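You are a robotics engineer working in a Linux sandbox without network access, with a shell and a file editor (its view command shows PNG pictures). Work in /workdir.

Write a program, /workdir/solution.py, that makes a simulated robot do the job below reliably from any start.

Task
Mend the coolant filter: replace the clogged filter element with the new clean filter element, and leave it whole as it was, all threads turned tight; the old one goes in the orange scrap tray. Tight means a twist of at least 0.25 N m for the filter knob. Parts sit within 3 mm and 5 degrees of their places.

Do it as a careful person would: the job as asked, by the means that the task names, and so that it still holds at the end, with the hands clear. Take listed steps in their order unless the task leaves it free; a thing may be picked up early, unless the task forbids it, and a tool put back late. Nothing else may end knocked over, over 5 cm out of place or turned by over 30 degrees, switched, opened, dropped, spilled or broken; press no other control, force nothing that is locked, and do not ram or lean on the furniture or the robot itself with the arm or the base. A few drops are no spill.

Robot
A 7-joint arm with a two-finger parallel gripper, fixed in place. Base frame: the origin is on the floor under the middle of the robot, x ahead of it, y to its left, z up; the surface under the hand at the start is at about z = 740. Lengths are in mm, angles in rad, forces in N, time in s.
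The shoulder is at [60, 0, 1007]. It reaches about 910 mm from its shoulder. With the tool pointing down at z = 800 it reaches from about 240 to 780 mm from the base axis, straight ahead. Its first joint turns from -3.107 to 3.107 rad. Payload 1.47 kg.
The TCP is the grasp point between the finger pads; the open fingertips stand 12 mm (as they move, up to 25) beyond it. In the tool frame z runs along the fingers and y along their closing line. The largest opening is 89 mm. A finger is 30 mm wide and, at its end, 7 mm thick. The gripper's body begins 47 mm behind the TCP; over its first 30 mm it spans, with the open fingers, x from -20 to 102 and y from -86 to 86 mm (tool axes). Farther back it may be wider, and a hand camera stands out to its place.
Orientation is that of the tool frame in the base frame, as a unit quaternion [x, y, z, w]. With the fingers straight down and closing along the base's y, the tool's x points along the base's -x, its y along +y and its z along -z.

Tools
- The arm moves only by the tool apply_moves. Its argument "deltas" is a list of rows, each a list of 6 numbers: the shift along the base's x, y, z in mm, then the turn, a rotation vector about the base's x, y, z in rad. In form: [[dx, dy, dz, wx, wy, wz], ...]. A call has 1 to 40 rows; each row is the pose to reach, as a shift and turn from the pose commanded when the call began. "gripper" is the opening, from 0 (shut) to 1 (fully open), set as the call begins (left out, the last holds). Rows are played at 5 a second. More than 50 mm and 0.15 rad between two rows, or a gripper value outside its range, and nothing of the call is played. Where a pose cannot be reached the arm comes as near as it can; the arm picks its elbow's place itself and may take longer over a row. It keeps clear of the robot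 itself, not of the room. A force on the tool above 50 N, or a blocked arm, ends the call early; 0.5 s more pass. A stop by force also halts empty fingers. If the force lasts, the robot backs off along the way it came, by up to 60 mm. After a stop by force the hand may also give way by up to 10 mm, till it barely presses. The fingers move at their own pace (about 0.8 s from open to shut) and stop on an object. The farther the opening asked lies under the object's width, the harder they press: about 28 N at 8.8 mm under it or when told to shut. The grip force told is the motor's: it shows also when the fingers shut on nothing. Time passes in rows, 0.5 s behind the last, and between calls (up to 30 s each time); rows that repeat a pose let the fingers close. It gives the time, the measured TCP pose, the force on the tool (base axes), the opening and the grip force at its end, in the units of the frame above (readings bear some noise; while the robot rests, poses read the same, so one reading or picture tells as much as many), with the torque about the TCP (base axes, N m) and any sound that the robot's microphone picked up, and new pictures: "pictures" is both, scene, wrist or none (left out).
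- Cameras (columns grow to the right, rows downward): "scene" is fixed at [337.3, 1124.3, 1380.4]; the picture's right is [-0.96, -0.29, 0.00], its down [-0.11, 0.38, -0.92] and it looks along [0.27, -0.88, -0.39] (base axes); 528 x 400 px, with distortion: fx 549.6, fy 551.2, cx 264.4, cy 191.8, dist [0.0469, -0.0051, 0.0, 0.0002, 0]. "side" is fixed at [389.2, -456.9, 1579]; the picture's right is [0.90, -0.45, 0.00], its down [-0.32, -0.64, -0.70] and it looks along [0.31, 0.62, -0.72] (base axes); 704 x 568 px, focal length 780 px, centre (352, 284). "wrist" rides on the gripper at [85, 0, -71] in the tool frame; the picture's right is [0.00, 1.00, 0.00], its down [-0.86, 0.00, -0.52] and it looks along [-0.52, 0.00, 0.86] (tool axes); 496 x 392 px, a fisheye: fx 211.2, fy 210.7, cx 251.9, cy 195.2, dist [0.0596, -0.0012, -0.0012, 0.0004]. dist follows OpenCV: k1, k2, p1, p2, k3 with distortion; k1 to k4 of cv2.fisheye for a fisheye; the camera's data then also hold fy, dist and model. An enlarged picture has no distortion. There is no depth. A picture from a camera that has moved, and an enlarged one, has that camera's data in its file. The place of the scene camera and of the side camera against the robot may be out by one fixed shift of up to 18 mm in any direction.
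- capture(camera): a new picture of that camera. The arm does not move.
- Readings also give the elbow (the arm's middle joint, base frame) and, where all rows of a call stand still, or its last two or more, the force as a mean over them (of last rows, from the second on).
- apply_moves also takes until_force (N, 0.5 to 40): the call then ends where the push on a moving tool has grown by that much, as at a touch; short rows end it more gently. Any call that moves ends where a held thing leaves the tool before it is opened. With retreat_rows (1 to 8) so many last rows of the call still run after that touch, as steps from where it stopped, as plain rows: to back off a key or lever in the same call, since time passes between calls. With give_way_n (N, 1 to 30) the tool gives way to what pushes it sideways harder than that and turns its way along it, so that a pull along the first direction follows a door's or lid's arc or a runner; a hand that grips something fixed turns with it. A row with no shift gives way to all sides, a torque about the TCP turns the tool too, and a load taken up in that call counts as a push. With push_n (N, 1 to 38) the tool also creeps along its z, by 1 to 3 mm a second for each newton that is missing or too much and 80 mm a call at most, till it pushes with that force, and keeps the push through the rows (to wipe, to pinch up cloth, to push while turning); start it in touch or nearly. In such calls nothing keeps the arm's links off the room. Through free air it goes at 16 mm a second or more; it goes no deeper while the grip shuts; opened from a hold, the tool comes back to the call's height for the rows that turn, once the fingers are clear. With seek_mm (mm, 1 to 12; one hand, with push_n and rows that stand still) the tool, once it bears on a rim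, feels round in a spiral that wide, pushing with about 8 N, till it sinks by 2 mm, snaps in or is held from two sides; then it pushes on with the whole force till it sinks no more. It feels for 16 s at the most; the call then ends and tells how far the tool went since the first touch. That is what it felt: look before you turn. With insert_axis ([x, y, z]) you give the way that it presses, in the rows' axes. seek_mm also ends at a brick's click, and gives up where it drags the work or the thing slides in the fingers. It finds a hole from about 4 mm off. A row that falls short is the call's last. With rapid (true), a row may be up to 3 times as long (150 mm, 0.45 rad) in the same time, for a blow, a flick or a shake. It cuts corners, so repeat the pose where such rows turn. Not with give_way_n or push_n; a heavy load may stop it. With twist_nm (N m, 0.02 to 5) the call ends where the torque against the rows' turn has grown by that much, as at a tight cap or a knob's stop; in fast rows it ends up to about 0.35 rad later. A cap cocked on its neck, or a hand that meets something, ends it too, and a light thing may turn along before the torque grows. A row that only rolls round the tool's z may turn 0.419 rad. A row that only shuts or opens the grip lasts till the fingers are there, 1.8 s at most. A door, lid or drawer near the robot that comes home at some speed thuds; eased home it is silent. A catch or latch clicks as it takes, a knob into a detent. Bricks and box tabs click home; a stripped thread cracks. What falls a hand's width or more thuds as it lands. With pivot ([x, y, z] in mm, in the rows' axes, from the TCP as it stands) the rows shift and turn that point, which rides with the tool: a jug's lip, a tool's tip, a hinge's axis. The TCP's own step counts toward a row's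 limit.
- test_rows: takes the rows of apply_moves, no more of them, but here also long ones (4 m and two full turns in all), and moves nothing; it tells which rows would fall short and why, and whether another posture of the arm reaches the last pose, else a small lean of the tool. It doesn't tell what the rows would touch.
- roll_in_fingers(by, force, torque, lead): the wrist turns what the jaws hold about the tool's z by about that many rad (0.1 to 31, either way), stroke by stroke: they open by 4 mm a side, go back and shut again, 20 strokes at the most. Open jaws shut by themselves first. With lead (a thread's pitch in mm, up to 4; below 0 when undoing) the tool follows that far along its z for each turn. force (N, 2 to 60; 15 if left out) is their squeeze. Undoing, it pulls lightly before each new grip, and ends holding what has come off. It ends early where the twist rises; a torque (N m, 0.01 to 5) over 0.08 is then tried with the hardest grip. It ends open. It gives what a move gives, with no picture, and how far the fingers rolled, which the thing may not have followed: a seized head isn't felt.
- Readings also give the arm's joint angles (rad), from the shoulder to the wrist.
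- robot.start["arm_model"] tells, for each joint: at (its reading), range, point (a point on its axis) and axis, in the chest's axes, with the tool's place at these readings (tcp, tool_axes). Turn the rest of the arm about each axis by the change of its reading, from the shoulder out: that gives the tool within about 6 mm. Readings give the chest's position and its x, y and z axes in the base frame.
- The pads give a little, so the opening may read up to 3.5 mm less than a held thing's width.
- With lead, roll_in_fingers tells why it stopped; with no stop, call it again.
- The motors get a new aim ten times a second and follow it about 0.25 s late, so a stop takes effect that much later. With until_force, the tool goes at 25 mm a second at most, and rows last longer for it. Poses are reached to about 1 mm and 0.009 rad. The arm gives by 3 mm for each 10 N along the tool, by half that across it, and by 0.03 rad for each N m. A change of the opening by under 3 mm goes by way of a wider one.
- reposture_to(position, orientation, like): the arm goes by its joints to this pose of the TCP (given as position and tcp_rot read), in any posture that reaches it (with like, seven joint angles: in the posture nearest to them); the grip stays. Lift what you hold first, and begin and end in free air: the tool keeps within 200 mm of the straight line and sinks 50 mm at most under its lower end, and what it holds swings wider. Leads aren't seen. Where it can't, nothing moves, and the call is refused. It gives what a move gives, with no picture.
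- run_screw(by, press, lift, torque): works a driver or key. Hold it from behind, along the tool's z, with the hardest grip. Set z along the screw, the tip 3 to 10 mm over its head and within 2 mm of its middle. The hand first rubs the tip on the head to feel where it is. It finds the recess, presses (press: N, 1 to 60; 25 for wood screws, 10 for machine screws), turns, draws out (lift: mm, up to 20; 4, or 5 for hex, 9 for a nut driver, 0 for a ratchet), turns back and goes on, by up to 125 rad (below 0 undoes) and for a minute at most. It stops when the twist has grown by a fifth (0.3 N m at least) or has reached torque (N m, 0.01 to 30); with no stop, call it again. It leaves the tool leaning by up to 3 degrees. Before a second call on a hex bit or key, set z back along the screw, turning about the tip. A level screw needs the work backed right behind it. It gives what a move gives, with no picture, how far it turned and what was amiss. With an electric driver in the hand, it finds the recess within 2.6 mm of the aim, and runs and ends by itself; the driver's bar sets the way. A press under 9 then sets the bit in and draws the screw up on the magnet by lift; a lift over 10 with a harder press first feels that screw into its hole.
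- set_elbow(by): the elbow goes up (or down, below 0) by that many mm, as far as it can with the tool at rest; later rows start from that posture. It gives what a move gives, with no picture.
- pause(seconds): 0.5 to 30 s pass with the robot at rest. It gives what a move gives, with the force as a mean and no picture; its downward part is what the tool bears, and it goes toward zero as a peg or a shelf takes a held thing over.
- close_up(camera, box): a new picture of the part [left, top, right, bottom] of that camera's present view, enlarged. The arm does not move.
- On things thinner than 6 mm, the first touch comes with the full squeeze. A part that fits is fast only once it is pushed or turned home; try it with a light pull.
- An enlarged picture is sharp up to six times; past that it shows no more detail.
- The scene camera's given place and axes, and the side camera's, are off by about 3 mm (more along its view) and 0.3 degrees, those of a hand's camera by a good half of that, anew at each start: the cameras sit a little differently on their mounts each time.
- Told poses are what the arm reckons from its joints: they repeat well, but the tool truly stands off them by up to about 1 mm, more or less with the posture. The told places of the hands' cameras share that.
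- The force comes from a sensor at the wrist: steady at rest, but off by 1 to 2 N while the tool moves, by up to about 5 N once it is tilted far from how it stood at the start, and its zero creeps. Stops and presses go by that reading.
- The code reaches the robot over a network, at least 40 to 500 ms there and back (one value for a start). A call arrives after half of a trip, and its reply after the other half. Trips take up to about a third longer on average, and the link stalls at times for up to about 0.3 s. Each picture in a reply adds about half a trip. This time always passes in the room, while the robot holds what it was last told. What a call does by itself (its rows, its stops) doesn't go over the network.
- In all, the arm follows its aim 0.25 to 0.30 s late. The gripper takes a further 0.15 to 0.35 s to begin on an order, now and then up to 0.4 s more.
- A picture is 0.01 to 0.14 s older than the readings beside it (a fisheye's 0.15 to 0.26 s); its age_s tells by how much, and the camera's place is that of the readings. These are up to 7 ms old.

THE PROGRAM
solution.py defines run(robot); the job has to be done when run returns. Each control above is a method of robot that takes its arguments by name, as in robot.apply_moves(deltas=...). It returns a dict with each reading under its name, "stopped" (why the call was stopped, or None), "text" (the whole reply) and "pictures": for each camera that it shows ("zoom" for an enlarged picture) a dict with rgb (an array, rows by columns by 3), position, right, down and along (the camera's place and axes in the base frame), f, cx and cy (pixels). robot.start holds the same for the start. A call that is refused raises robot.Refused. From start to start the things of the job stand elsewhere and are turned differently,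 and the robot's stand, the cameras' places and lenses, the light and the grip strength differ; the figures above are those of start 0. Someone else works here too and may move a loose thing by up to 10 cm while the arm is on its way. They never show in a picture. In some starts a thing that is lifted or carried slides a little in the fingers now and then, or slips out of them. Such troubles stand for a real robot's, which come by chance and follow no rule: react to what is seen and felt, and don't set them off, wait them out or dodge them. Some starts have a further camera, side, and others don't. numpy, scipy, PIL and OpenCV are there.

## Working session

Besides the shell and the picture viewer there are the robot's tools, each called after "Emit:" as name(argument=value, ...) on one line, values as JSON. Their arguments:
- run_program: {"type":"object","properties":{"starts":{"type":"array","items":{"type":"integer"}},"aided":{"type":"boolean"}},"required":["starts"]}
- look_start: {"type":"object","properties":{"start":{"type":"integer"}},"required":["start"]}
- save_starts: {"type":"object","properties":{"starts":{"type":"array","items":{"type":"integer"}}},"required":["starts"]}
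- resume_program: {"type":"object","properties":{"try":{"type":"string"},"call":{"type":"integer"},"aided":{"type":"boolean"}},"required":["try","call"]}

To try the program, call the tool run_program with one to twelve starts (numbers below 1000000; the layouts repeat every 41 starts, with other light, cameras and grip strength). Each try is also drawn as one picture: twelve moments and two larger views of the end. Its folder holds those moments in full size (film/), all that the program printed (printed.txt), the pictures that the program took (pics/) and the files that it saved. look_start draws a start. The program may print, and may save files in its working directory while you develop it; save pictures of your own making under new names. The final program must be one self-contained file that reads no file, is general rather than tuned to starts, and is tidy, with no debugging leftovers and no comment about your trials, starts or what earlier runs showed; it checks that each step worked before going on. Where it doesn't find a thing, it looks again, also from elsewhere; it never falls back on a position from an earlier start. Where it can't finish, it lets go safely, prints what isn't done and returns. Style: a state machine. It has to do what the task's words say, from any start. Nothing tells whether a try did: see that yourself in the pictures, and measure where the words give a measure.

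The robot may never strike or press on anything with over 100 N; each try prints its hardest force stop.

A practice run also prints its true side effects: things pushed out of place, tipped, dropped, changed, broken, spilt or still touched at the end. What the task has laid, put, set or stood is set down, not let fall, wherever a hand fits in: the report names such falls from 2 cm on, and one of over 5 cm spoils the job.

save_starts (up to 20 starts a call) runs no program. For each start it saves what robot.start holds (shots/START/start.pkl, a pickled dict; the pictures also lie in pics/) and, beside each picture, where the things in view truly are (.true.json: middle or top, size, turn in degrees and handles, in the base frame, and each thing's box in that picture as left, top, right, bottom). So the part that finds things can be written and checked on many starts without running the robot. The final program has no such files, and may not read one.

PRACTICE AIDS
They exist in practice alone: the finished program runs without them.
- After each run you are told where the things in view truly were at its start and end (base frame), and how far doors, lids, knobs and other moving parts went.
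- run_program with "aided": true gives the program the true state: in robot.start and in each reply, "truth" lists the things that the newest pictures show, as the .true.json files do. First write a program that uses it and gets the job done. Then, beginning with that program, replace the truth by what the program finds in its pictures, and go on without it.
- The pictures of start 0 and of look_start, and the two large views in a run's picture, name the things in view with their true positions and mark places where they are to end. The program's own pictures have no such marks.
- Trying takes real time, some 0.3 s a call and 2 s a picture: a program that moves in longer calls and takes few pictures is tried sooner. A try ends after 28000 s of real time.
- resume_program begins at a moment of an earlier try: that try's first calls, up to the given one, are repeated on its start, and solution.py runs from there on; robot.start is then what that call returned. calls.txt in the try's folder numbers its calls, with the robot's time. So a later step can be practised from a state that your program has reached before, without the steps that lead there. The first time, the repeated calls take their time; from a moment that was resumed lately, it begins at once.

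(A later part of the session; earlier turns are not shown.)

```bash
cd /workdir && cat src/c_vision.py src/d_arm.py
```

```text
# -------------------------------------------------------------------- vision

Fit = namedtuple("Fit", "pose support colour")


def finger_reach(width):
    """How far the fingertips stand beyond the TCP at this opening."""
    return np.interp(width, [0, 20, 37, 56, 70, 89], [25, 25, 24, 21.5, 18.5, 12])


class View:
    """A picture with its camera (axes: right, down, along) and the hand that shows in it."""

    def __init__(self, picture, camera, tool, width, bench_colour=None):
        self.rgb = np.asarray(picture["rgb"], np.float32)
        self.size = np.array(self.rgb.shape[1::-1])
        self.focal = np.array([picture["f"], picture.get("fy", picture["f"])])
        self.centre = np.array([picture["cx"], picture["cy"]]) - 0.5
        self.fisheye = picture["dist"] if picture.get("model") == "fisheye" else None
        self.camera, self.tool, self.width = camera, tool, width
        self.bench_colour = bench_colour

    def project(self, points):
        local = self.camera.local(points)
        if self.fisheye is None:
            return local[..., :2] / np.maximum(local[..., 2:], 1.0) * self.focal + self.centre
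        off_axis = np.arctan2(np.hypot(local[..., :1], local[..., 1:2]), local[..., 2:])
        bent = off_axis * np.polyval([*self.fisheye[::-1], 1.0], off_axis ** 2)
        return unit(local[..., :2]) * bent * self.focal + self.centre

    def scale_at(self, point):
        """Pixels to a millimetre."""
        return self.focal[0] / np.linalg.norm(point - self.camera.p)

    def shows(self, points):
        """Which points are in the picture and not behind the hand."""
        pixels = self.project(points)
        shown = ((pixels > 3) & (pixels < self.size - 4)).all(-1)
        shown &= unit(self.camera.local(points))[..., 2] > 0.45
        eye = self.tool.local(self.camera.p)
        ray = self.tool.local(points) - eye + 1e-9
        gap, tip = self.width / 2, finger_reach(self.width)
        boxes = [((-16, gap + 0.3, tip - 46), (16, gap + 9, tip + 1)),
                 ((-13, gap + 2, -60), (13, gap + 15, tip - 6)),
                 ((-18, gap + 1, -90), (18, 95, tip - 36)),
                 ((-30, 0, -150), (27, 60, -45))]
        for (low, high), side in product(boxes, ([1, 1, 1], [1, -1, 1])):
            a, b = (np.multiply(low, side) - eye) / ray, (np.multiply(high, side) - eye) / ray
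            enter, leave = np.minimum(a, b).max(-1), np.maximum(a, b).min(-1)
            shown &= ~((enter < leave) & (enter < 1) & (leave > 0))
        return shown

    def sample(self, image, pixels):
        index = np.clip(np.rint(pixels).astype(int), 0, self.size - 1)
        return image[index[..., 1], index[..., 0]]

    @cached_property
    def tones(self):
        """The picture, smoothed and with its dark parts spread out."""
        return np.log(cv2.GaussianBlur(self.rgb, (0, 0), 0.8) + 40.0)

    @cached_property
    def colours(self):
        """Warmth (red over blue) and lightness as logarithms; both are zero on the bench."""
        ratio = np.log((cv2.GaussianBlur(self.rgb, (0, 0), 1.0) + 4.0) / (self.bench_colour + 4.0))
        return ratio[..., 0] - ratio[..., 2], ratio.mean(-1)

    def edge_maps(self, slack):
        """For eight directions: how clearly an edge runs across it within slack pixels."""
        tones = cv2.GaussianBlur(self.tones, (0, 0), 0.8)
        dx, dy = (cv2.Sobel(tones, cv2.CV_32F, *order, scale=1 / 8) for order in ((1, 0), (0, 1)))
        xx, yy, xy = (dx * dx).sum(-1), (dy * dy).sum(-1), (dx * dy).sum(-1)
        direction = 0.5 * np.arctan2(2 * xy, xx - yy)
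        strength = np.sqrt(xx + yy)
        strength /= 0.012 + cv2.dilate(strength, np.ones((5, 5), np.uint8))
        window = cv2.getStructuringElement(cv2.MORPH_ELLIPSE, (2 * int(slack) + 1,) * 2)
        maps = [strength * np.cos(direction - k * np.pi / 8) ** 16 for k in range(8)]
        return np.array([cv2.GaussianBlur(cv2.dilate(m, window), (0, 0), 0.3 + slack / 2) for m in maps])

    def lines(self, shape, pose):
        """The shape's visible lines: own points, their pixels, and normals in the picture."""
        points, tangents = shape.lines(pose.local(self.camera.p))
        shown = self.shows(pose.apply(points))
        points, tangents = points[shown], tangents[shown]
        pixels = self.project(pose.apply(points))
        along = unit(self.project(pose.apply(points + 0.1 * tangents)) - pixels)
        return points, pixels, along[:, ::-1] * [1, -1]

    def match(self, shape, pose, reach):
        """Pair the shape's lines with edges up to reach pixels away.

        Gives own points, the edges' pixels, the normals, and how clear each edge is (0 to 1).
        """
        points, pixels, normals = self.lines(shape, pose)
        if not len(points):
            return points, pixels, normals, np.zeros(0)
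        across = np.arange(-int(2 * reach) - 3, int(2 * reach) + 4) / 2
        spots = (pixels[:, None, None] + across[:, None, None] * normals[:, None, None]
                 + np.arange(-2, 3)[:, None] * (normals[:, ::-1] * [1, -1])[:, None, None])
        strips = cv2.remap(self.tones, spots.reshape(len(points), -1, 2).astype(np.float32), None,
                           cv2.INTER_LINEAR, borderMode=cv2.BORDER_REPLICATE)
        strips = strips.reshape(*spots.shape[:3], 3).mean(2)
        slope = np.linalg.norm(strips[:, 2:] - strips[:, :-2], axis=-1)
        before, middle, after = slope[:, :-2], slope[:, 1:-1], slope[:, 2:]
        peak = np.where((middle >= before) & (middle > after), middle, 0.0)
        best = np.argmax(np.sqrt(peak) * np.exp(-0.5 * (across[2:-2] / reach) ** 2), 1)
        before, middle, after, peak = (a[np.arange(len(best)), best] for a in (before, middle, after, peak))
        fraction = np.clip((after - before) / (2 * (2 * middle - before - after) + 1e-9), -1, 1)
        offset = across[2:-2][best] + fraction / 2
        return points, pixels + offset[:, None] * normals, normals, ramp(peak, 0.008, 0.035)


def refine(views, shape, guess, slack, axes=np.eye(3)):
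    """Draw a pose onto the edges; slack is its freedom in shift and turn along the given axes."""
    change = np.zeros(6)
    pose = guess
    for reach in (6, 4, 3, 2, 2, 1.5):
        matrix = np.diag(1 / np.square(slack))
        pull = -matrix @ change
        for view in views:
            points, found, normals, clarity = view.match(shape, pose, reach)
            placed = pose.apply(points)
            pixels = view.project(placed)
            miss = ((found - pixels) * normals).sum(1)
            motions = [*axes.T, *(np.cross(axis, placed - pose.p) for axis in axes.T)]
            slopes = np.array([((view.project(placed + 1e-3 * m) - pixels) * normals).sum(1) / 1e-3
                               for m in motions])
            weight = 0.3 * clarity / (1 + (miss / (0.4 * reach)) ** 2)
            matrix = matrix + (slopes * weight) @ slopes.T
            pull = pull + slopes @ (weight * miss)
        change += np.linalg.solve(matrix, pull)
        pose = Pose(guess.p + axes @ change[:3], turn(axes @ change[3:]) @ guess.R)
    return pose


def colour_probes(view, shape, pose):
    """Visible points on the shape and just beside its outline, with weights that compare them."""
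    inside = pose.apply(shape.surface(pose.local(view.camera.p)))
    angles = np.arange(24) * np.pi / 12
    across = turn(swing(Z, unit(view.camera.p - pose.p)))
    outward = np.cos(angles)[:, None] * across[:, 0] + np.sin(angles)[:, None] * across[:, 1]
    vertices = pose.apply(shape.vertices[::2])
    outside = vertices[np.argmax(unit(vertices - view.camera.p) @ outward.T, 0)] + 3.5 * outward
    inside, outside = inside[view.shows(inside)], outside[view.shows(outside)]
    weights = [np.full(len(points), sign / max(len(points), 8)) for points, sign in ((inside, 1), (outside, -0.6))]
    return np.concatenate([inside, outside]), np.concatenate(weights)


def assess(view, part, pose):
    """How well the edges and the colours of a picture bear out a pose."""
    every = view.project(pose.apply(part.shape.lines(pose.local(view.camera.p))[0]))

    def lengths(pixels):
        return 1 / np.exp(-np.square(cdist(pixels, every) / (1.3 * view.scale_at(pose.p)))).sum(1)

    _, pixels, _ = view.lines(part.shape, pose)
    _, found, _, clarity = view.match(part.shape, pose, 3)
    support = (clarity * ramp(np.linalg.norm(found - pixels, axis=1), 1.8, 0.8)) @ lengths(pixels)
    support /= max(lengths(pixels).sum(), 0.7 * lengths(every).sum())
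    probes, weights = colour_probes(view, part.shape, pose)
    colours = (view.sample(channel, view.project(probes)) for channel in view.colours)
    return Fit(pose, support, part.looks(*colours) @ weights)


def search(view, part, guesses, offsets, step, slack, axes=np.eye(3), keep=5):
    """Try each guess at each offset (step mm apart), refine the best few, and give the best fit."""
    edges = view.edge_maps(max(1.5, 0.55 * step * view.scale_at(guesses[0].p)))
    likeness = part.looks(*view.colours)
    ranked = []
    for guess in guesses:
        points, _, normals = view.lines(part.shape, guess)
        if len(points) < 25:
            continue
        chosen = np.linspace(0, len(points) - 1, 70).astype(int)
        direction = np.rint(heading_of(normals[chosen].T) * 8 / np.pi).astype(int) % 8
        pixels = view.project(guess.apply(points[chosen]) + offsets[:, None])
        index = np.clip(np.rint(pixels).astype(int), 0, view.size - 1)
        probes, weights = colour_probes(view, part.shape, guess)
        score = edges[direction, index[..., 1], index[..., 0]].mean(1)
        score += 0.4 * view.sample(likeness, view.project(probes + offsets[:, None])) @ weights
        for _ in range(keep if len(guesses) < keep else 2):
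            best = np.argmax(score)
            ranked.append((score[best], guess.shifted(offsets[best])))
            score[np.linalg.norm(offsets - offsets[best], axis=1) < 1.8 * step] = -1.0
    ranked.sort(key=lambda entry: -entry[0])
    fits = [assess(view, part, refine([view], part.shape, pose, slack, axes)) for _, pose in ranked[:keep]]
    return max(fits, key=merit, default=Fit(guesses[0], 0.0, 0.0))


def merit(fit):
    return fit.support + 0.4 * fit.colour


def convincing(fit):
    return fit.support > 0.55 and fit.colour > 0.2 and merit(fit) > 0.75


def attitudes(shape, tilt, headings):
    """Axes of a shape that leans by tilt from upright, toward so many headings."""
    if not 0 < tilt < np.pi:
        return [turn(tilt * Y) @ spin for spin in shape.spins()]
    two_lobes_down = turn(np.pi * Z)
    return [turn(Z * 2 * np.pi * k / headings) @ turn(tilt * Y) @ two_lobes_down for k in range(headings)]


def recognise(view, part, spot):
    """Fit a part that shows near spot, whichever way it stands, lies or leans."""
    eye, shape = view.camera.p, part.shape

    def in_sight(floor, R):
        return Pose(eye + (spot - eye) * (floor + shape.depth(R) - eye[2]) / (spot[2] - eye[2]), R)

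    slack = [6, 6, 6, 0.1, 0.1, 0.3]
    guesses = [in_sight(part.seat, R) for R in shape.spins()]
    guesses += [in_sight(BENCH_Z, R) for tilt in (0, np.pi / 2, np.pi) for R in attitudes(shape, tilt, 36)]
    fit = search(view, part, guesses, grid([30, 30, 0], 2.5), 2.5, slack, keep=8)
    if fit.support < 0.65:
        guesses = [in_sight(floor, R) for floor in (BENCH_Z, SEAT_Z + 50) for tilt in np.radians(range(15, 180, 15))
                   for R in attitudes(shape, tilt, round(24 * np.sin(tilt)))]
        offsets = grid([21, 21, 0], 3.5) @ turn(swing(Z, eye - spot)).T
        fit = max(fit, search(view, part, guesses, offsets, 3.5, [30, 30, 30, 0.3, 0.3, 0.3], keep=10), key=merit)
    return fit


# ------------------------------------------------------------ the bench's map

CELL = 4.0
MAP_X, MAP_Y = np.meshgrid(np.arange(160.0, 1100.0, CELL), np.arange(-640.0, 760.0, CELL), indexing="ij")


def map_points(z):
    return np.stack([MAP_X, MAP_Y, np.full_like(MAP_X, z)], -1)


def map_value(layer, points):
    row = np.clip(np.rint((points[..., 0] - MAP_X[0, 0]) / CELL).astype(int), 0, layer.shape[0] - 1)
    column = np.clip(np.rint((points[..., 1] - MAP_Y[0, 0]) / CELL).astype(int), 0, layer.shape[1] - 1)
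    return layer[row, column]


def from_above(view, z, load=None):
    """A picture laid on the level z: its colours, and which cells show past the hand and its load."""
    points = map_points(z)
    pixels = view.project(points)
    shown = view.shows(points)
    if load is not None:
        cover = np.zeros(view.rgb.shape[:2], np.uint8)
        cv2.fillConvexPoly(cover, cv2.convexHull(np.rint(view.project(load)).astype(np.int32)), 1)
        shown &= view.sample(cv2.dilate(cover, np.ones((9, 9), np.uint8)), pixels) == 0
    return [view.sample(channel, pixels) for channel in view.colours], shown


def beyond_bench(view):
    """Cells that belong to something large which is not the bench: the leaflet, walls, the floor."""
    colours, shown = from_above(view, BENCH_Z)
    bench = ndimage.binary_opening(looks_like_bench(*colours) & shown, iterations=3)
    side = int(180 / CELL)
    other = np.pad(~bench, side, constant_values=True)
    return ndimage.maximum_filter(ndimage.minimum_filter(other, side), side)[side:-side, side:-side]


def likely_spots(view, part, count=6):
    """Places where a blob of the part's colour and size shows, the likeliest first."""
    z = BENCH_Z + part.shape.height / 2
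    points, eye = map_points(z), view.camera.p
    colours, shown = from_above(view, z)
    unlikely = map_value(beyond_bench(view), eye + (points - eye) * (BENCH_Z - eye[2]) / (z - eye[2]))
    unlikely |= level_distance(points, 0 * Z) > 930
    likeness = part.looks(*colours) * shown * np.where(unlikely, 0.3, 1.0)
    size = part.shape.radius / CELL
    blobs = ndimage.gaussian_filter(likeness, 0.6 * size) - 0.7 * ndimage.gaussian_filter(likeness, 2 * size)
    peaks = (blobs == ndimage.maximum_filter(blobs, int(3 * size))) & (blobs > 0.1)
    return points[peaks][np.argsort(-blobs[peaks])[:count]]


def fit_tray(view, load=None):
    """The pose of the tray's floor, or None if too little of the tray shows."""
    layers = [from_above(view, z, load) for z in (TRAY_FLOOR_Z, TRAY_RIM_Z)]
    floor, rim = ((2 * looks_orange(*colours) - 1) * shown for colours, shown in layers)
    evidence = np.where(floor * rim == 0, floor + rim, np.minimum(floor, rim)).astype(np.float32)
    stencil = grid([100, 100, 0], CELL)
    side = round(np.sqrt(len(stencil)))
    best, tray = 0.35, None
    for yaw in np.radians(range(0, 180, 5)):
        inside = (np.abs((stencil @ turn(yaw * Z))[:, :2]) < TRAY_SIZE / 2).all(1).reshape(side, side)
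        score = cv2.filter2D(evidence, -1, (inside / inside.sum()).astype(np.float32))
        if score.max() > best:
            cell = np.unravel_index(score.argmax(), score.shape)
            best, tray = score.max(), Pose([MAP_X[cell], MAP_Y[cell], TRAY_FLOOR_Z], turn(yaw * Z))
    return tray


def port_heading(view, stud):
    """The heading of the line through the two red port caps of the filter's head."""
    points = map_points(BENCH_Z + 20)
    points = points[level_distance(points, stud) < 80]
    red, green, _ = view.sample(view.rgb, view.project(points)).T
    return np.angle(np.exp(2j * heading_of((points - stud).T))[red > 1.9 * green + 10].sum()) / 2


def box_distance(points, half_sizes):
    outside = np.abs(points) - half_sizes
    return np.linalg.norm(np.maximum(outside, 0), axis=-1) + np.minimum(outside.max(-1), 0)


def cylinder_distance(points, radius, half_height):
    return box_distance(np.stack([level_distance(points, 0 * Z), points[..., 2]], -1), [radius, half_height])


class Bench:
    """What stands where."""

    def __init__(self, parts):
        self.parts = parts
        self.head = None        # on the bench under the stud, with x along the ports
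        self.tray = None
        self.margin = None      # map of the distance to the leaflet and to the bench's edges
        self.taken = []         # places that turned out not to be free

    def outline(self, view):
        beyond = beyond_bench(view)
        self.margin = CELL * (ndimage.distance_transform_edt(~beyond) - ndimage.distance_transform_edt(beyond))

    def clearance(self, points, ignore=None):
        """The distance from points to the nearest thing that stands on the bench."""
        local = self.head.local(points)
        leaflet = map_value(self.margin, points) + 0.45 * local[..., 2]
        distances = [box_distance(local, [76, 50, 9]), box_distance(local, [46, 41, 42]),
                     box_distance(local, [70, 11, 32]), cylinder_distance(local, 7, STUD_TIP_Z - BENCH_Z),
                     np.where(points[..., 0] > self.head.p[0] + 60, leaflet, np.inf)]
        if self.tray is not None:
            wall = np.abs(box_distance(self.tray.local(points)[..., :2], TRAY_SIZE / 2 - 2))
            distances.append(box_distance(np.stack([wall, local[..., 2]], -1), [3, TRAY_RIM_Z - BENCH_Z]))
        for part in self.parts:
            if part is not ignore and part.pose is not None:
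                distances.append(cylinder_distance(part.pose.local(points), part.shape.radius, part.shape.height / 2))
        return np.min(distances, 0)

    def free_places(self, part, near, count=12):
        """Roomy places on the bare bench, those close to near first."""
        points = map_points(BENCH_Z + 20)[::5, ::5].reshape(-1, 3)
        radius = level_distance(points, 0 * Z)
        points = points[(radius > 440) & (radius < 710) & (map_value(self.margin, points) > 90)]
        room = self.clearance(points, part)
        if self.tray is not None:
            room = np.minimum(room, box_distance(self.tray.local(points)[:, :2], TRAY_SIZE / 2))
        for place in self.taken:
            room = np.minimum(room, level_distance(points, place) - 20)
        cost = level_distance(points, near) + 8 * np.maximum(85 - room, 0)
        return points[np.argsort(cost)[:count]]

    def on_stud(self, part, within=8.0, lean=0.25):
        return (part.pose is not None and level_distance(part.pose.p, self.head.p) < within
                and angle_between(part.pose.axis, Z) < lean)

    def seated(self, part):
        return self.on_stud(part, 2.8, np.radians(4)) and abs(part.foot(part.pose)[2] - part.seat) < 2.0

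    def in_tray(self, part):
        return (part.pose is not None and part.lowest(part.pose) < TRAY_FLOOR_Z + 5
                and (np.abs(self.tray.local(part.pose.p)[:2]) < TRAY_SIZE / 2 - 15).all())

# ------------------------------------------------------------ arm and camera

FULL_OPENING = 89.0


def tool_axes(yaw, tilt=0.0):
    """Tool axes with a level closing line; tilt swings the fingers toward yaw, and the camera up."""
    return pointing_down(yaw) @ turn(tilt * Y)


def hand_balls(width):
    """Balls (x, y, z, radius in the tool frame) that cover the hand and its camera."""
    gap, tip = width / 2, finger_reach(width)
    half = [(x, gap + 4, tip - 4, 4.5) for x in (-11, 0, 11)]
    half += [(x, gap + 7, tip - back, 7.5) for x in (-8, 8) for back in (14, 28, 42)]
    half += [(0, gap + 16, tip - 58, 16), (0, gap + 28, -72, 16), (0, 25, -72, 27), (0, 15, -110, 36)]
    middle = [(0, 0, -72, 27), (0, 0, -160, 52), (0, 0, -225, 55), (-47, 0, -100, 26),
              (60, 0, -100, 14), (91, 0, -80, 21)]
    return np.concatenate([half, np.multiply(half, [1, -1, 1, 1]), middle])


class Arm:
    """Moves the tool to poses in the base frame, and keeps track of the commanded one."""

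    def __init__(self, robot):
        self.robot = robot
        model = robot.start["arm_model"]
        shoulder, elbow, wrist = np.array(model["point"])[[0, 3, 4]]
        self.shoulder = shoulder + robot.start["chest position"]
        self.stretch = np.linalg.norm(elbow - shoulder) + np.linalg.norm(wrist - elbow)
        self.wrist_in_tool = np.array(model["tool_axes"]) @ (wrist - model["tcp"])
        self.take_over(robot.start)

    @property
    def width(self):
        return self.reading["width"]

    @property
    def measured(self):
        return Pose(self.reading["position"], Rotation.from_quat(self.reading["tcp_rot"]).as_matrix())

    def take_over(self, reading):
        """Go on from a reading after the robot has moved by itself."""
        self.reading = reading
        self.pose = self.measured
        self.rests = 1

    def azimuth(self, point):
        return heading_of(point - self.shoulder)

    def wrist(self, pose):
        inward = turn(swing(-Z, pose.axis)) @ unit(at_height(self.shoulder - pose.p, 0))
        return pose.p + self.wrist_in_tool[2] * pose.axis + np.hypot(*self.wrist_in_tool[:2]) * inward

    def reaches(self, pose):
        return 0.38 < np.linalg.norm(self.wrist(pose) - self.shoulder) / self.stretch < 0.99

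    def lean_and_roll(self, pose, near=0.0):
        """A pose's lean from straight down, and about where it puts the last joint."""
        lean = swing(-Z, pose.axis)
        roll = self.azimuth(pose.p) - heading_of(turn(-lean) @ pose.R[:, 0])
        return lean, near + wrap(roll - near)

    def path(self, target, speed):
        """Rows along a straight line, eased at both ends, that keep the last joint within its range."""
        lean0, roll0 = self.lean_and_roll(self.pose, self.reading["joint angles"][6])
        lean1, roll1 = self.lean_and_roll(target)
        yaw0, yaw1 = self.azimuth(self.pose.p) - roll0, self.azimuth(target.p) - roll1
        shift = target.p - self.pose.p
        rows = max(np.linalg.norm(shift) / (speed / 5), np.hypot(yaw1 - yaw0, np.linalg.norm(lean1 - lean0)) / 0.125)
        steps = [0.35, 0.65, *[1.0] * int(rows - 1), 0.65, 0.35] if rows > 1 else [1.0]
        return [Pose(self.pose.p + s * shift,
                     turn(lean0 + s * (lean1 - lean0)) @ pointing_down(yaw0 + s * (yaw1 - yaw0)))
                for s in np.cumsum(steps) / np.sum(steps)]

    def play(self, poses, **options):
        """Play poses as rows, in as many calls as they need; False if they were cut short."""
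        while poses:
            turns = [turn_vector(pose.R @ self.pose.R.T) for pose in poses[:40]]
            count = next((k for k, w in enumerate(turns) if np.linalg.norm(w) > 2.9), len(turns))
            played, poses = poses[:count], poses[count:]
            rows = [np.r_[pose.p - self.pose.p, w].tolist() for pose, w in zip(played, turns)]
            self.reading = self.robot.apply_moves(deltas=rows, **options)
            if self.reading["stopped"] and "until_force" in options:
                way = unit(played[-1].p - self.pose.p)
                nearest = min(played, key=lambda pose: np.linalg.norm(pose.p - self.measured.p))
                self.pose = nearest.shifted(way * (way @ (self.measured.p - nearest.p)))
            elif self.reading["stopped"] or "push_n" in options:
                self.take_over(self.reading)
            else:
                self.pose = played[-1]
            if self.reading["stopped"]:
                return False
        return True

    def move(self, target, speed=200.0, width=None):
        """Move through free air."""
        options = {} if width is None else {"gripper": min(width / FULL_OPENING, 1.0)}
        if not self.play(self.path(target, speed) + [target], **options):
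            raise Setback(f"a move was stopped: {self.reading['stopped']}")
        shift, twist = self.measured.p - target.p, turn_vector(self.measured.R @ target.R.T)
        if np.linalg.norm(shift) > 5 or np.linalg.norm(twist) > 0.06:
            self.take_over(self.reading)
            raise Setback("the arm fell short of a pose")
        self.rests += 1
        trust = max(1 / self.rests, 0.15)
        self.pose = Pose(target.p + trust * shift, turn(trust * twist) @ target.R)

    def feel(self, target, speed, force):
        """Move until the tool meets something; True if it did."""
        return not self.play(self.path(target, speed) + [target], until_force=force)

    def grip(self, width):
        self.play([self.pose] * 2, gripper=float(np.clip(width / FULL_OPENING, 0, 1)))

    def roll(self, by, torque):
        """Turn a threaded part stroke by stroke; gives the reason why it stopped."""
        self.take_over(self.robot.roll_in_fingers(by=by, force=20, torque=torque,
                                                  lead=float(np.sign(by)) * THREAD_PITCH))
        return self.reading["stopped"] or ""


class HandCamera:
    """Takes pictures, and places them with the camera's true seat on the hand."""

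    def __init__(self, robot, arm):
        self.robot, self.arm = robot, arm
        self.lens = robot.start["pictures"]["wrist"]
        tool = Pose(robot.start["position"], np.transpose(robot.start["arm_model"]["tool_axes"]))
        self.mount = tool.inverse() @ self.told_pose(self.lens)
        self.mount_error = np.zeros(3)
        self.bench_colour = None

    @staticmethod
    def told_pose(picture):
        return Pose(picture["position"], np.transpose([picture["right"], picture["down"], picture["along"]]))

    def view(self, picture, tool=None):
        if tool is None:
            told = self.told_pose(picture) @ self.mount.inverse()
            aim = self.arm.pose
            tool = Pose((told.p + aim.p) / 2, turn(turn_vector(told.R @ aim.R.T) / 2) @ aim.R)
        return View(picture, tool @ self.mount.shifted(self.mount_error), tool, self.arm.width, self.bench_colour)

    def wide(self):
        view = self.view(self.robot.capture(camera="wrist")["pictures"]["wrist"])
        if self.bench_colour is None:
            below = at_height(view.camera.p, BENCH_Z) + grid([120, 350, 0], 10)
            self.bench_colour = np.median(view.sample(view.rgb, view.project(below[view.shows(below)])), 0)
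            view.bench_colour = self.bench_colour
        return view

    def close_up(self, point, radius):
        """An enlarged picture of a ball round point."""
        whole = self.view(self.lens, self.arm.pose)
        half = np.clip(radius * whole.scale_at(point), 36, 110)
        middle = np.clip(whole.project(point), half, whole.size - half)
        box = np.rint(np.r_[middle - half, middle + half]).astype(int).tolist()
        return self.view(self.robot.close_up(camera="wrist", box=box)["pictures"]["zoom"])

    def looking_down_from(self, eye):
        """The tool pose that puts the camera at eye, looking straight down."""
        R = tool_axes(self.arm.azimuth(eye), angle_between(self.mount.axis, Z))
        return Pose(eye - R @ self.mount.p, R)
```

```bash
cd /workdir && cat src/e_hand.py
```

```text
# ------------------------------------------------------------------ handling

LOOKOUTS = np.array([(490, 40, 1250), (620, -170, 1160), (620, 260, 1160), (380, -200, 1200), (380, 300, 1200)], float)
STAND_OFF = 60.0                    # the tool looks at a part from this far behind its grasp
USUAL_ROLL = -np.pi / 2             # of the last joint, wherever there is room for it
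TILT_RANGE = np.radians([-46, 61])  # of the tool, low over the bench


def lean_of(grip):
    """The tilt of the tool at which a part that is held like this stands upright."""
    return np.arctan2(grip.axis[0], -grip.axis[2])


class Hand:
    """Finds, takes, carries and sets down parts."""

    def __init__(self, arm, camera, bench):
        self.arm, self.camera, self.bench = arm, camera, bench
        self.held = None
        self.grip = None        # pose of the held part in the tool frame
        self.grip_seen = False  # whether the last picture bore that out

    # ---- moving

    def load(self, tool):
        return None if self.held is None else (tool @ self.grip).apply(self.held.shape.vertices)

    def check_load(self):
        if self.held is not None and self.arm.width < 2 * self.held.shape.radius - 8:
            part, self.held = self.held, None
            raise Setback(f"the {part.name} slipped out of the fingers")

    def overhead(self, tool):
        """The pose above tool at which the hand and its load pass over everything."""
        balls = hand_balls(FULL_OPENING / 2)
        rise = STUD_TIP_Z + 30 - (tool.apply(balls[:, :3])[:, 2] - balls[:, 3]).min()
        if self.held is not None:
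            rise = max(rise, STUD_TIP_Z + 13 - self.load(tool)[:, 2].min())
        return tool.shifted(Z * max(rise, 0.0))

    def move(self, target, width=None):
        self.arm.move(target, 200.0 if self.held is None else 130.0, width)
        self.check_load()

    def feel(self, target, speed, force):
        """Move until something is met twice at the same place; True if so."""
        last = None
        for _ in range(8):
            met = self.arm.feel(target, speed, force)
            self.check_load()
            if not met:
                return False
            if last is not None and np.linalg.norm(self.arm.pose.p - last) < 1.0:
                break
            last = self.arm.pose.p
        return True

    def travel(self, target, width=None):
        """Go to target, over the top of things unless it is close by."""
        here = self.arm.pose
        if level_distance(here.p, target.p) > 12 or np.linalg.norm(turn_vector(here.R @ target.R.T)) > 0.35:
            if self.overhead(here).p[2] > here.p[2] + 2:
                self.move(self.overhead(here))
            if self.overhead(target).p[2] > target.p[2] + 2:
                self.move(self.overhead(target), width)
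        self.move(target, width)

    def withdraw(self):
        """Open the empty fingers, and raise the hand gently above everything."""
        if self.arm.width < 60:
            self.arm.grip(self.arm.width + 30)
        self.feel(self.overhead(self.arm.pose), 25, 15)

    def over_stud(self, z, roll=USUAL_ROLL):
        stud = self.bench.head.p
        return Pose(at_height(stud, z), tool_axes(self.arm.azimuth(stud) - roll))

    # ---- planning

    @staticmethod
    def opening_for(part):
        return 2 * part.shape.radius + 22

    def awkwardness(self, tool, part):
        """The cost of working at a pose: high where the hand has little room, endless out of reach."""
        balls = hand_balls(self.opening_for(part))
        behind = tool.shifted(-STAND_OFF * tool.axis)
        roll = self.arm.lean_and_roll(tool)[1]
        centres = tool.apply(balls[:, :3])
        bulky = balls[:, 3] > 10
        if (abs(roll) > 2.6 or (centres[:, 2] - balls[:, 3])[bulky].min() < BENCH_Z + 5
                or not all(self.arm.reaches(pose) for pose in (tool, behind, self.overhead(behind).shifted(20 * Z)))):
            return np.inf
        centres, radii = np.vstack([centres, self.arm.wrist(tool)]), np.r_[balls[:, 3], 60]
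        way = np.array([0 * Z, (behind.p - tool.p) / 2, behind.p - tool.p, behind.p - tool.p + 40 * Z, 30 * Z])
        room = (self.bench.clearance(centres + way[:, None], part) - radii).min()
        return 0.02 * max(15 - room, 0) + 0.5 * max(4 - room, 0) + 0.03 * abs(roll - USUAL_ROLL)

    def grasp(self, part, R):
        """The tool pose with axes R that takes the part between the pads."""
        pose, shape = part.pose, part.shape
        along = shape.height / 2 - part.grip_depth - 10
        if not shape.lobed:
            along *= -R[:, 2] @ pose.axis
        tool = Pose(pose.p + along * pose.axis - 10 * R[:, 2], R)
        corners = tool.apply(np.array([(x, 0, finger_reach(2 * shape.radius - 4)) for x in (-15, 15)]))
        return tool.shifted(Z * max(max(part.lowest(pose), BENCH_Z) + 2.5 - corners[:, 2].min(), 0))

    def plan_grasp(self, part, any_way_up=False):
        """The tool axes for taking a part; they leave it as near to upright in the hand as there is room for."""
        pose = part.pose
        if self.bench.on_stud(part):
            return self.over_stud(0).R
        if abs(pose.axis[2]) > np.cos(0.2):
            yaws = heading_of(pose.R[:, 0]) + np.radians(range(0, 360, 36 if part.shape.lobed else 15))
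        else:
            yaws = heading_of(pose.axis) + np.array([0, np.pi])

        def cost(choice):
            tool = self.grasp(part, tool_axes(*choice))
            lean = 0.0 if any_way_up else lean_of(tool.inverse() @ pose)
            return lean ** 2 + 0.7 * choice[1] ** 2 + 0.2 * (choice[1] != 0) + self.awkwardness(tool, part)

        best = min(product(yaws, np.radians([0, 10, 20, 30, 40, 47, 54, -10, -20, -30, -40])), key=cost)
        if np.isinf(cost(best)):
            raise Impossible(f"the {part.name} is out of reach")
        return tool_axes(*best)

    def placing(self, R, place, floor):
        """The tool pose near axes R that rests the held part on floor, squarely on an end or on its side."""
        axis = R @ self.grip.axis
        square = Z * np.sign(axis[2]) if abs(axis[2]) > 0.7 else unit(at_height(axis, 0))
        return self.held.resting(place, floor, turn(swing(axis, square)) @ R @ self.grip.R) @ self.grip.inverse()

    def plan_placing(self, places, floor, any_way_up=False):
        """The tool axes and the place for setting the held part down.

        It is stood upright if this grip allows; else it is laid with its foot away from the robot,
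        so that the next grip can stand it up.
        """
        lean = lean_of(self.grip)
        lying = not (any_way_up or TILT_RANGE[0] < lean < TILT_RANGE[1])
        tilt = wrap(lean, np.pi / 2) if any_way_up else lean - lying * np.sign(lean) * np.pi / 2

        def cost(choice):
            rank, yaw = choice
            tool = self.placing(tool_axes(yaw, tilt), places[rank], floor)
            askew = wrap(heading_of(-(tool @ self.grip).axis) - self.arm.azimuth(tool.p))
            return 0.005 * rank + lying * askew ** 2 + self.awkwardness(tool, self.held)

        best = min(product(range(len(places)), np.radians(range(0, 360, 20))), key=cost)
        if np.isinf(cost(best)):
            raise Setback(f"no way to set the {self.held.name} down")
        return tool_axes(best[1], tilt), places[best[0]]

    # ---- looking

    def look_out(self, eye):
        """A wide picture from high above the bench."""
        self.travel(self.camera.looking_down_from(eye), None if self.held else FULL_OPENING)
        view = self.camera.wide()
        self.bench.tray = fit_tray(view, self.load(view.tool)) or self.bench.tray
        return view

    def spot(self, part, view):
        """Look closely at the likely blobs of a wide picture; True if one of them is the part."""
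        fits = []
        for spot in likely_spots(view, part):
            fits.append(recognise(self.camera.close_up(spot, 85), part, spot))
            if convincing(fits[-1]) and fits[-1].support > 0.65:
                break
        best = max(filter(convincing, fits), key=merit, default=None)
        part.pose = best and best.pose
        return best is not None

    def find(self, part):
        if not any(self.spot(part, self.look_out(eye)) for eye in LOOKOUTS):
            raise Impossible(f"the {part.name} is nowhere to be seen")

    def find_tray(self):
        for eye in LOOKOUTS:
            self.look_out(eye)
            if self.bench.tray is not None:
                return
        raise Impossible("the scrap tray is nowhere to be seen")

    def look_at(self, part):
        """Measure a part near its last known pose; it is lost if it isn't there."""
        pose, shape = part.pose, part.shape
        view = self.camera.close_up(pose.p, shape.height / 2 + 35)
        turns = shape.spins()
        if pose.axis[2] < np.cos(0.2):
            turns += [turn(np.pi * Y) @ spin for spin in turns]
        fit = search(view, part, [Pose(pose.p, pose.R @ R) for R in turns], grid([10, 10, 4], 2), 2,
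                     [5, 5, 5, 0.05, 0.05, 0.3])
        part.pose = fit.pose if convincing(fit) else None
        return convincing(fit)

    def locate(self, part, any_way_up=False):
        """Bring the open hand behind the part and measure it; gives the tool axes for taking it."""
        for _ in range(5):
            if part.pose is None:
                self.find(part)
            expected, R = part.pose, self.plan_grasp(part, any_way_up)
            self.travel(self.grasp(part, R).shifted(-STAND_OFF * R[:, 2]), self.opening_for(part))
            if (self.look_at(part) and np.linalg.norm(part.pose.p - expected.p) < 12
                    and angle_between(part.pose.axis, expected.axis) < 0.12):
                return R
        raise Setback(f"the {part.name} is not where it seemed to be")

    def look_in_hand(self):
        """Measure how the held part sits between the pads, where it may have slid and tipped."""
        part, grip = self.held, self.grip
        view = self.camera.close_up((self.arm.pose @ grip).p, part.shape.height / 2 + 28)
        tool = view.tool
        fits = []
        for span, tips, spins in ((6, [0, -0.05, 0.05], 8), (20, np.arange(-0.9, 0.91, 0.06), 4)):
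            guesses = [tool @ Pose(grip.p * [1, 0, 1], turn(tip * Y) @ grip.R @ spin)
                       for tip in tips for spin in part.shape.spins(spins)]
            offsets = grid([span, 1.5 * part.shape.lobed, span], 1.5) @ tool.R.T
            fits.append(search(view, part, guesses, offsets, 1.5, [5, 2, 5, 0.03, 0.1, 0.2], tool.R))
            if convincing(fits[-1]) and fits[-1].support > 0.68:
                break
        best = max(fits, key=merit)
        self.grip_seen = convincing(best)
        if self.grip_seen:
            self.grip = tool.inverse() @ best.pose

    # ---- taking and setting down

    def close_on(self, part):
        self.arm.grip(2 * part.shape.radius - 14)
        if abs(self.arm.width - 2 * part.shape.radius + 1) > 5:
            part.pose = None
            raise Setback(f"the fingers missed the {part.name}")
        self.held, self.grip, part.pose = part, self.arm.pose.inverse() @ part.pose, None

    def take(self, part, R):
        """Grip a part that has just been located, and lift it clear."""
        behind = self.grasp(part, R).shifted(-STAND_OFF * R[:, 2])
        self.move(behind.shifted(15 * R[:, 2]))
        blocked = self.feel(self.grasp(part, R), 25, 6)
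        if blocked:
            self.move(self.arm.pose.shifted(-5 * R[:, 2]))
        miss = np.linalg.norm(self.grasp(part, R).p - self.arm.pose.p) if self.look_at(part) else np.inf
        if miss > (0.6 * part.shape.radius if blocked else 6):
            part.pose = None
            self.move(behind)
            raise Setback(f"the {part.name} is not between the fingers")
        if miss > 1 and not blocked:
            self.move(self.grasp(part, R))
        self.close_on(part)
        self.lift()

    def lift(self):
        """Raise the held part, gently for as long as it may catch on something."""
        here, top = self.arm.pose, self.overhead(self.arm.pose)
        at_filter = level_distance((here @ self.grip).p, self.bench.head.p) < 50
        if self.feel(top if at_filter else here.shifted(10 * Z), 25, 18):
            name = self.held.name
            self.let_go()
            raise Setback(f"the {name} is caught")
        if not at_filter:
            self.move(top)
        self.look_in_hand()

    def release(self):
        """Open the fingers, draw back, and see how the part stands."""
        part, self.held = self.held, None
        part.pose = self.arm.pose @ self.grip
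        self.arm.grip(self.opening_for(part))
        self.arm.move(self.arm.pose.shifted(-STAND_OFF * self.arm.pose.axis), 80.0)
        self.look_at(part)

    def let_go(self):
        """Rest the held part on whatever is under it, and release it."""
        self.feel(self.arm.pose.at_height(BENCH_Z), 20, 6)
        self.release()

    def lower(self, R, place, floor):
        """Lower the held part from above place until it bears on floor, and let go."""
        self.move(self.placing(R, place, floor).shifted(40 * Z))
        self.look_in_hand()
        down = self.placing(R, place, floor)
        met = self.feel(down.shifted(5 * Z), 25, 5) or self.feel(down.shifted(-12 * Z), 8, 3)
        if not met or self.arm.pose.p[2] > down.p[2] + 3:
            self.look_in_hand()
            if not met or self.grip_seen and self.held.lowest(self.arm.pose @ self.grip) > floor + 3:
                self.bench.taken.append(place)
                raise Setback(f"the {self.held.name} did not come to rest where it should")
        self.release()

    def set_aside(self, near):
        """Set the held part down on a free place of the bench."""
        for _ in range(4):
            R, place = self.plan_placing(self.bench.free_places(self.held, near), BENCH_Z)
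            self.travel(self.overhead(self.placing(R, place, BENCH_Z)))
            view = self.camera.wide()
            colours, shown = from_above(view, BENCH_Z, self.load(view.tool))
            patch = shown & (level_distance(map_points(0), place) < self.held.shape.radius + 20)
            bare = (np.abs(colours[0]) < 0.3) & (colours[1] > -1.1)
            if (patch & ~bare).sum() * CELL ** 2 < 400:
                return self.lower(R, place, BENCH_Z)
            self.bench.taken.append(place)
            self.look_in_hand()
        raise Setback("no free place on the bench")

    def set_in_tray(self):
        for _ in range(5):
            if self.bench.tray is None:
                self.find_tray()
            R, place = self.plan_placing([self.bench.tray.p], TRAY_FLOOR_Z, any_way_up=True)
            down = self.placing(R, place, TRAY_FLOOR_Z)
            for stop in (self.overhead(down), down.shifted(45 * Z)):
                self.travel(stop)
                view = self.camera.wide()
                self.bench.tray = fit_tray(view, self.load(view.tool))
                if self.bench.tray is None or level_distance(self.bench.tray.p, place) > 14:
                    break
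            else:
                return self.lower(R, place, TRAY_FLOOR_Z)
        raise Setback("the scrap tray is not where it seemed to be")

    def holds_squarely(self):
        """Whether the held part sits well enough in the fingers to go on the stud."""
        top = self.grip.p + self.grip.axis * self.held.shape.height / 2
        sunk = top[2] + self.held.grip_depth
        return self.grip_seen and angle_between(self.grip.axis, -Z) < 0.21 and abs(top[0]) < 8 and -6 < sunk < 12

    def on_axis(self, foot_z, roll=USUAL_ROLL):
        """The tool pose that holds the part upright on the stud's axis."""
        return self.placing(self.over_stud(0, roll).R, self.bench.head.p, foot_z)

    def thread_on(self, narrows, roll=USUAL_ROLL):
        """Lower the held part over the stud, slowly at the heights of its foot where the way narrows.

        The last of these is where it has to come to bear.
        """
        self.travel(self.overhead(self.on_axis(STUD_TIP_Z + 13, roll)))
        self.look_in_hand()
        if not self.holds_squarely():
            raise Setback(f"the {self.held.name} has shifted in the fingers")
        self.move(self.on_axis(STUD_TIP_Z + 7, roll))
        nudges = [0 * Z, 0 * Z] + [1.2 * turn(k * np.pi / 3 * Z) @ X for k in (0, 3, 1, 4, 2, 5)]
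        for attempt, nudge in enumerate(nudges):
            if attempt:
                self.feel(self.arm.pose.shifted(4 * Z), 15, 18)
                self.feel(self.on_axis(self.foot_height(), roll).shifted(nudge), 10, 12)
            stages = [(z + above, speed) for z in narrows for above, speed in ((4, 25), (-4, 8))]
            stages[-1] = (narrows[-1] - 8, 6)
            met = any(self.feel(self.on_axis(z, roll).shifted(nudge), speed, 5)
                      for z, speed in stages if z < self.foot_height() - 1)
            self.look_in_hand()
            if met and self.foot_height() < narrows[-1] + 1.3:
                return
        raise Setback(f"the {self.held.name} does not go down over the stud")

    def foot_height(self):
        return self.held.foot(self.arm.pose @ self.grip)[2]



    # ---- turning

    def turned(self, angle, rows):
        """Poses that turn the tool clockwise about the stud."""
        stud = self.bench.head.p
        return [Pose(stud, turn(-Z * angle * (k + 1) / rows)) @ self.arm.pose.shifted(-stud) for k in range(rows)]

    def tug(self):
        """Pull lightly at the held part; True if it stays where it is."""
        height = self.arm.measured.p[2]
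        resisted = self.arm.feel(self.arm.pose.shifted(16 * Z), 6, 12)
        self.check_load()
        return resisted and self.arm.measured.p[2] < height + 3
```

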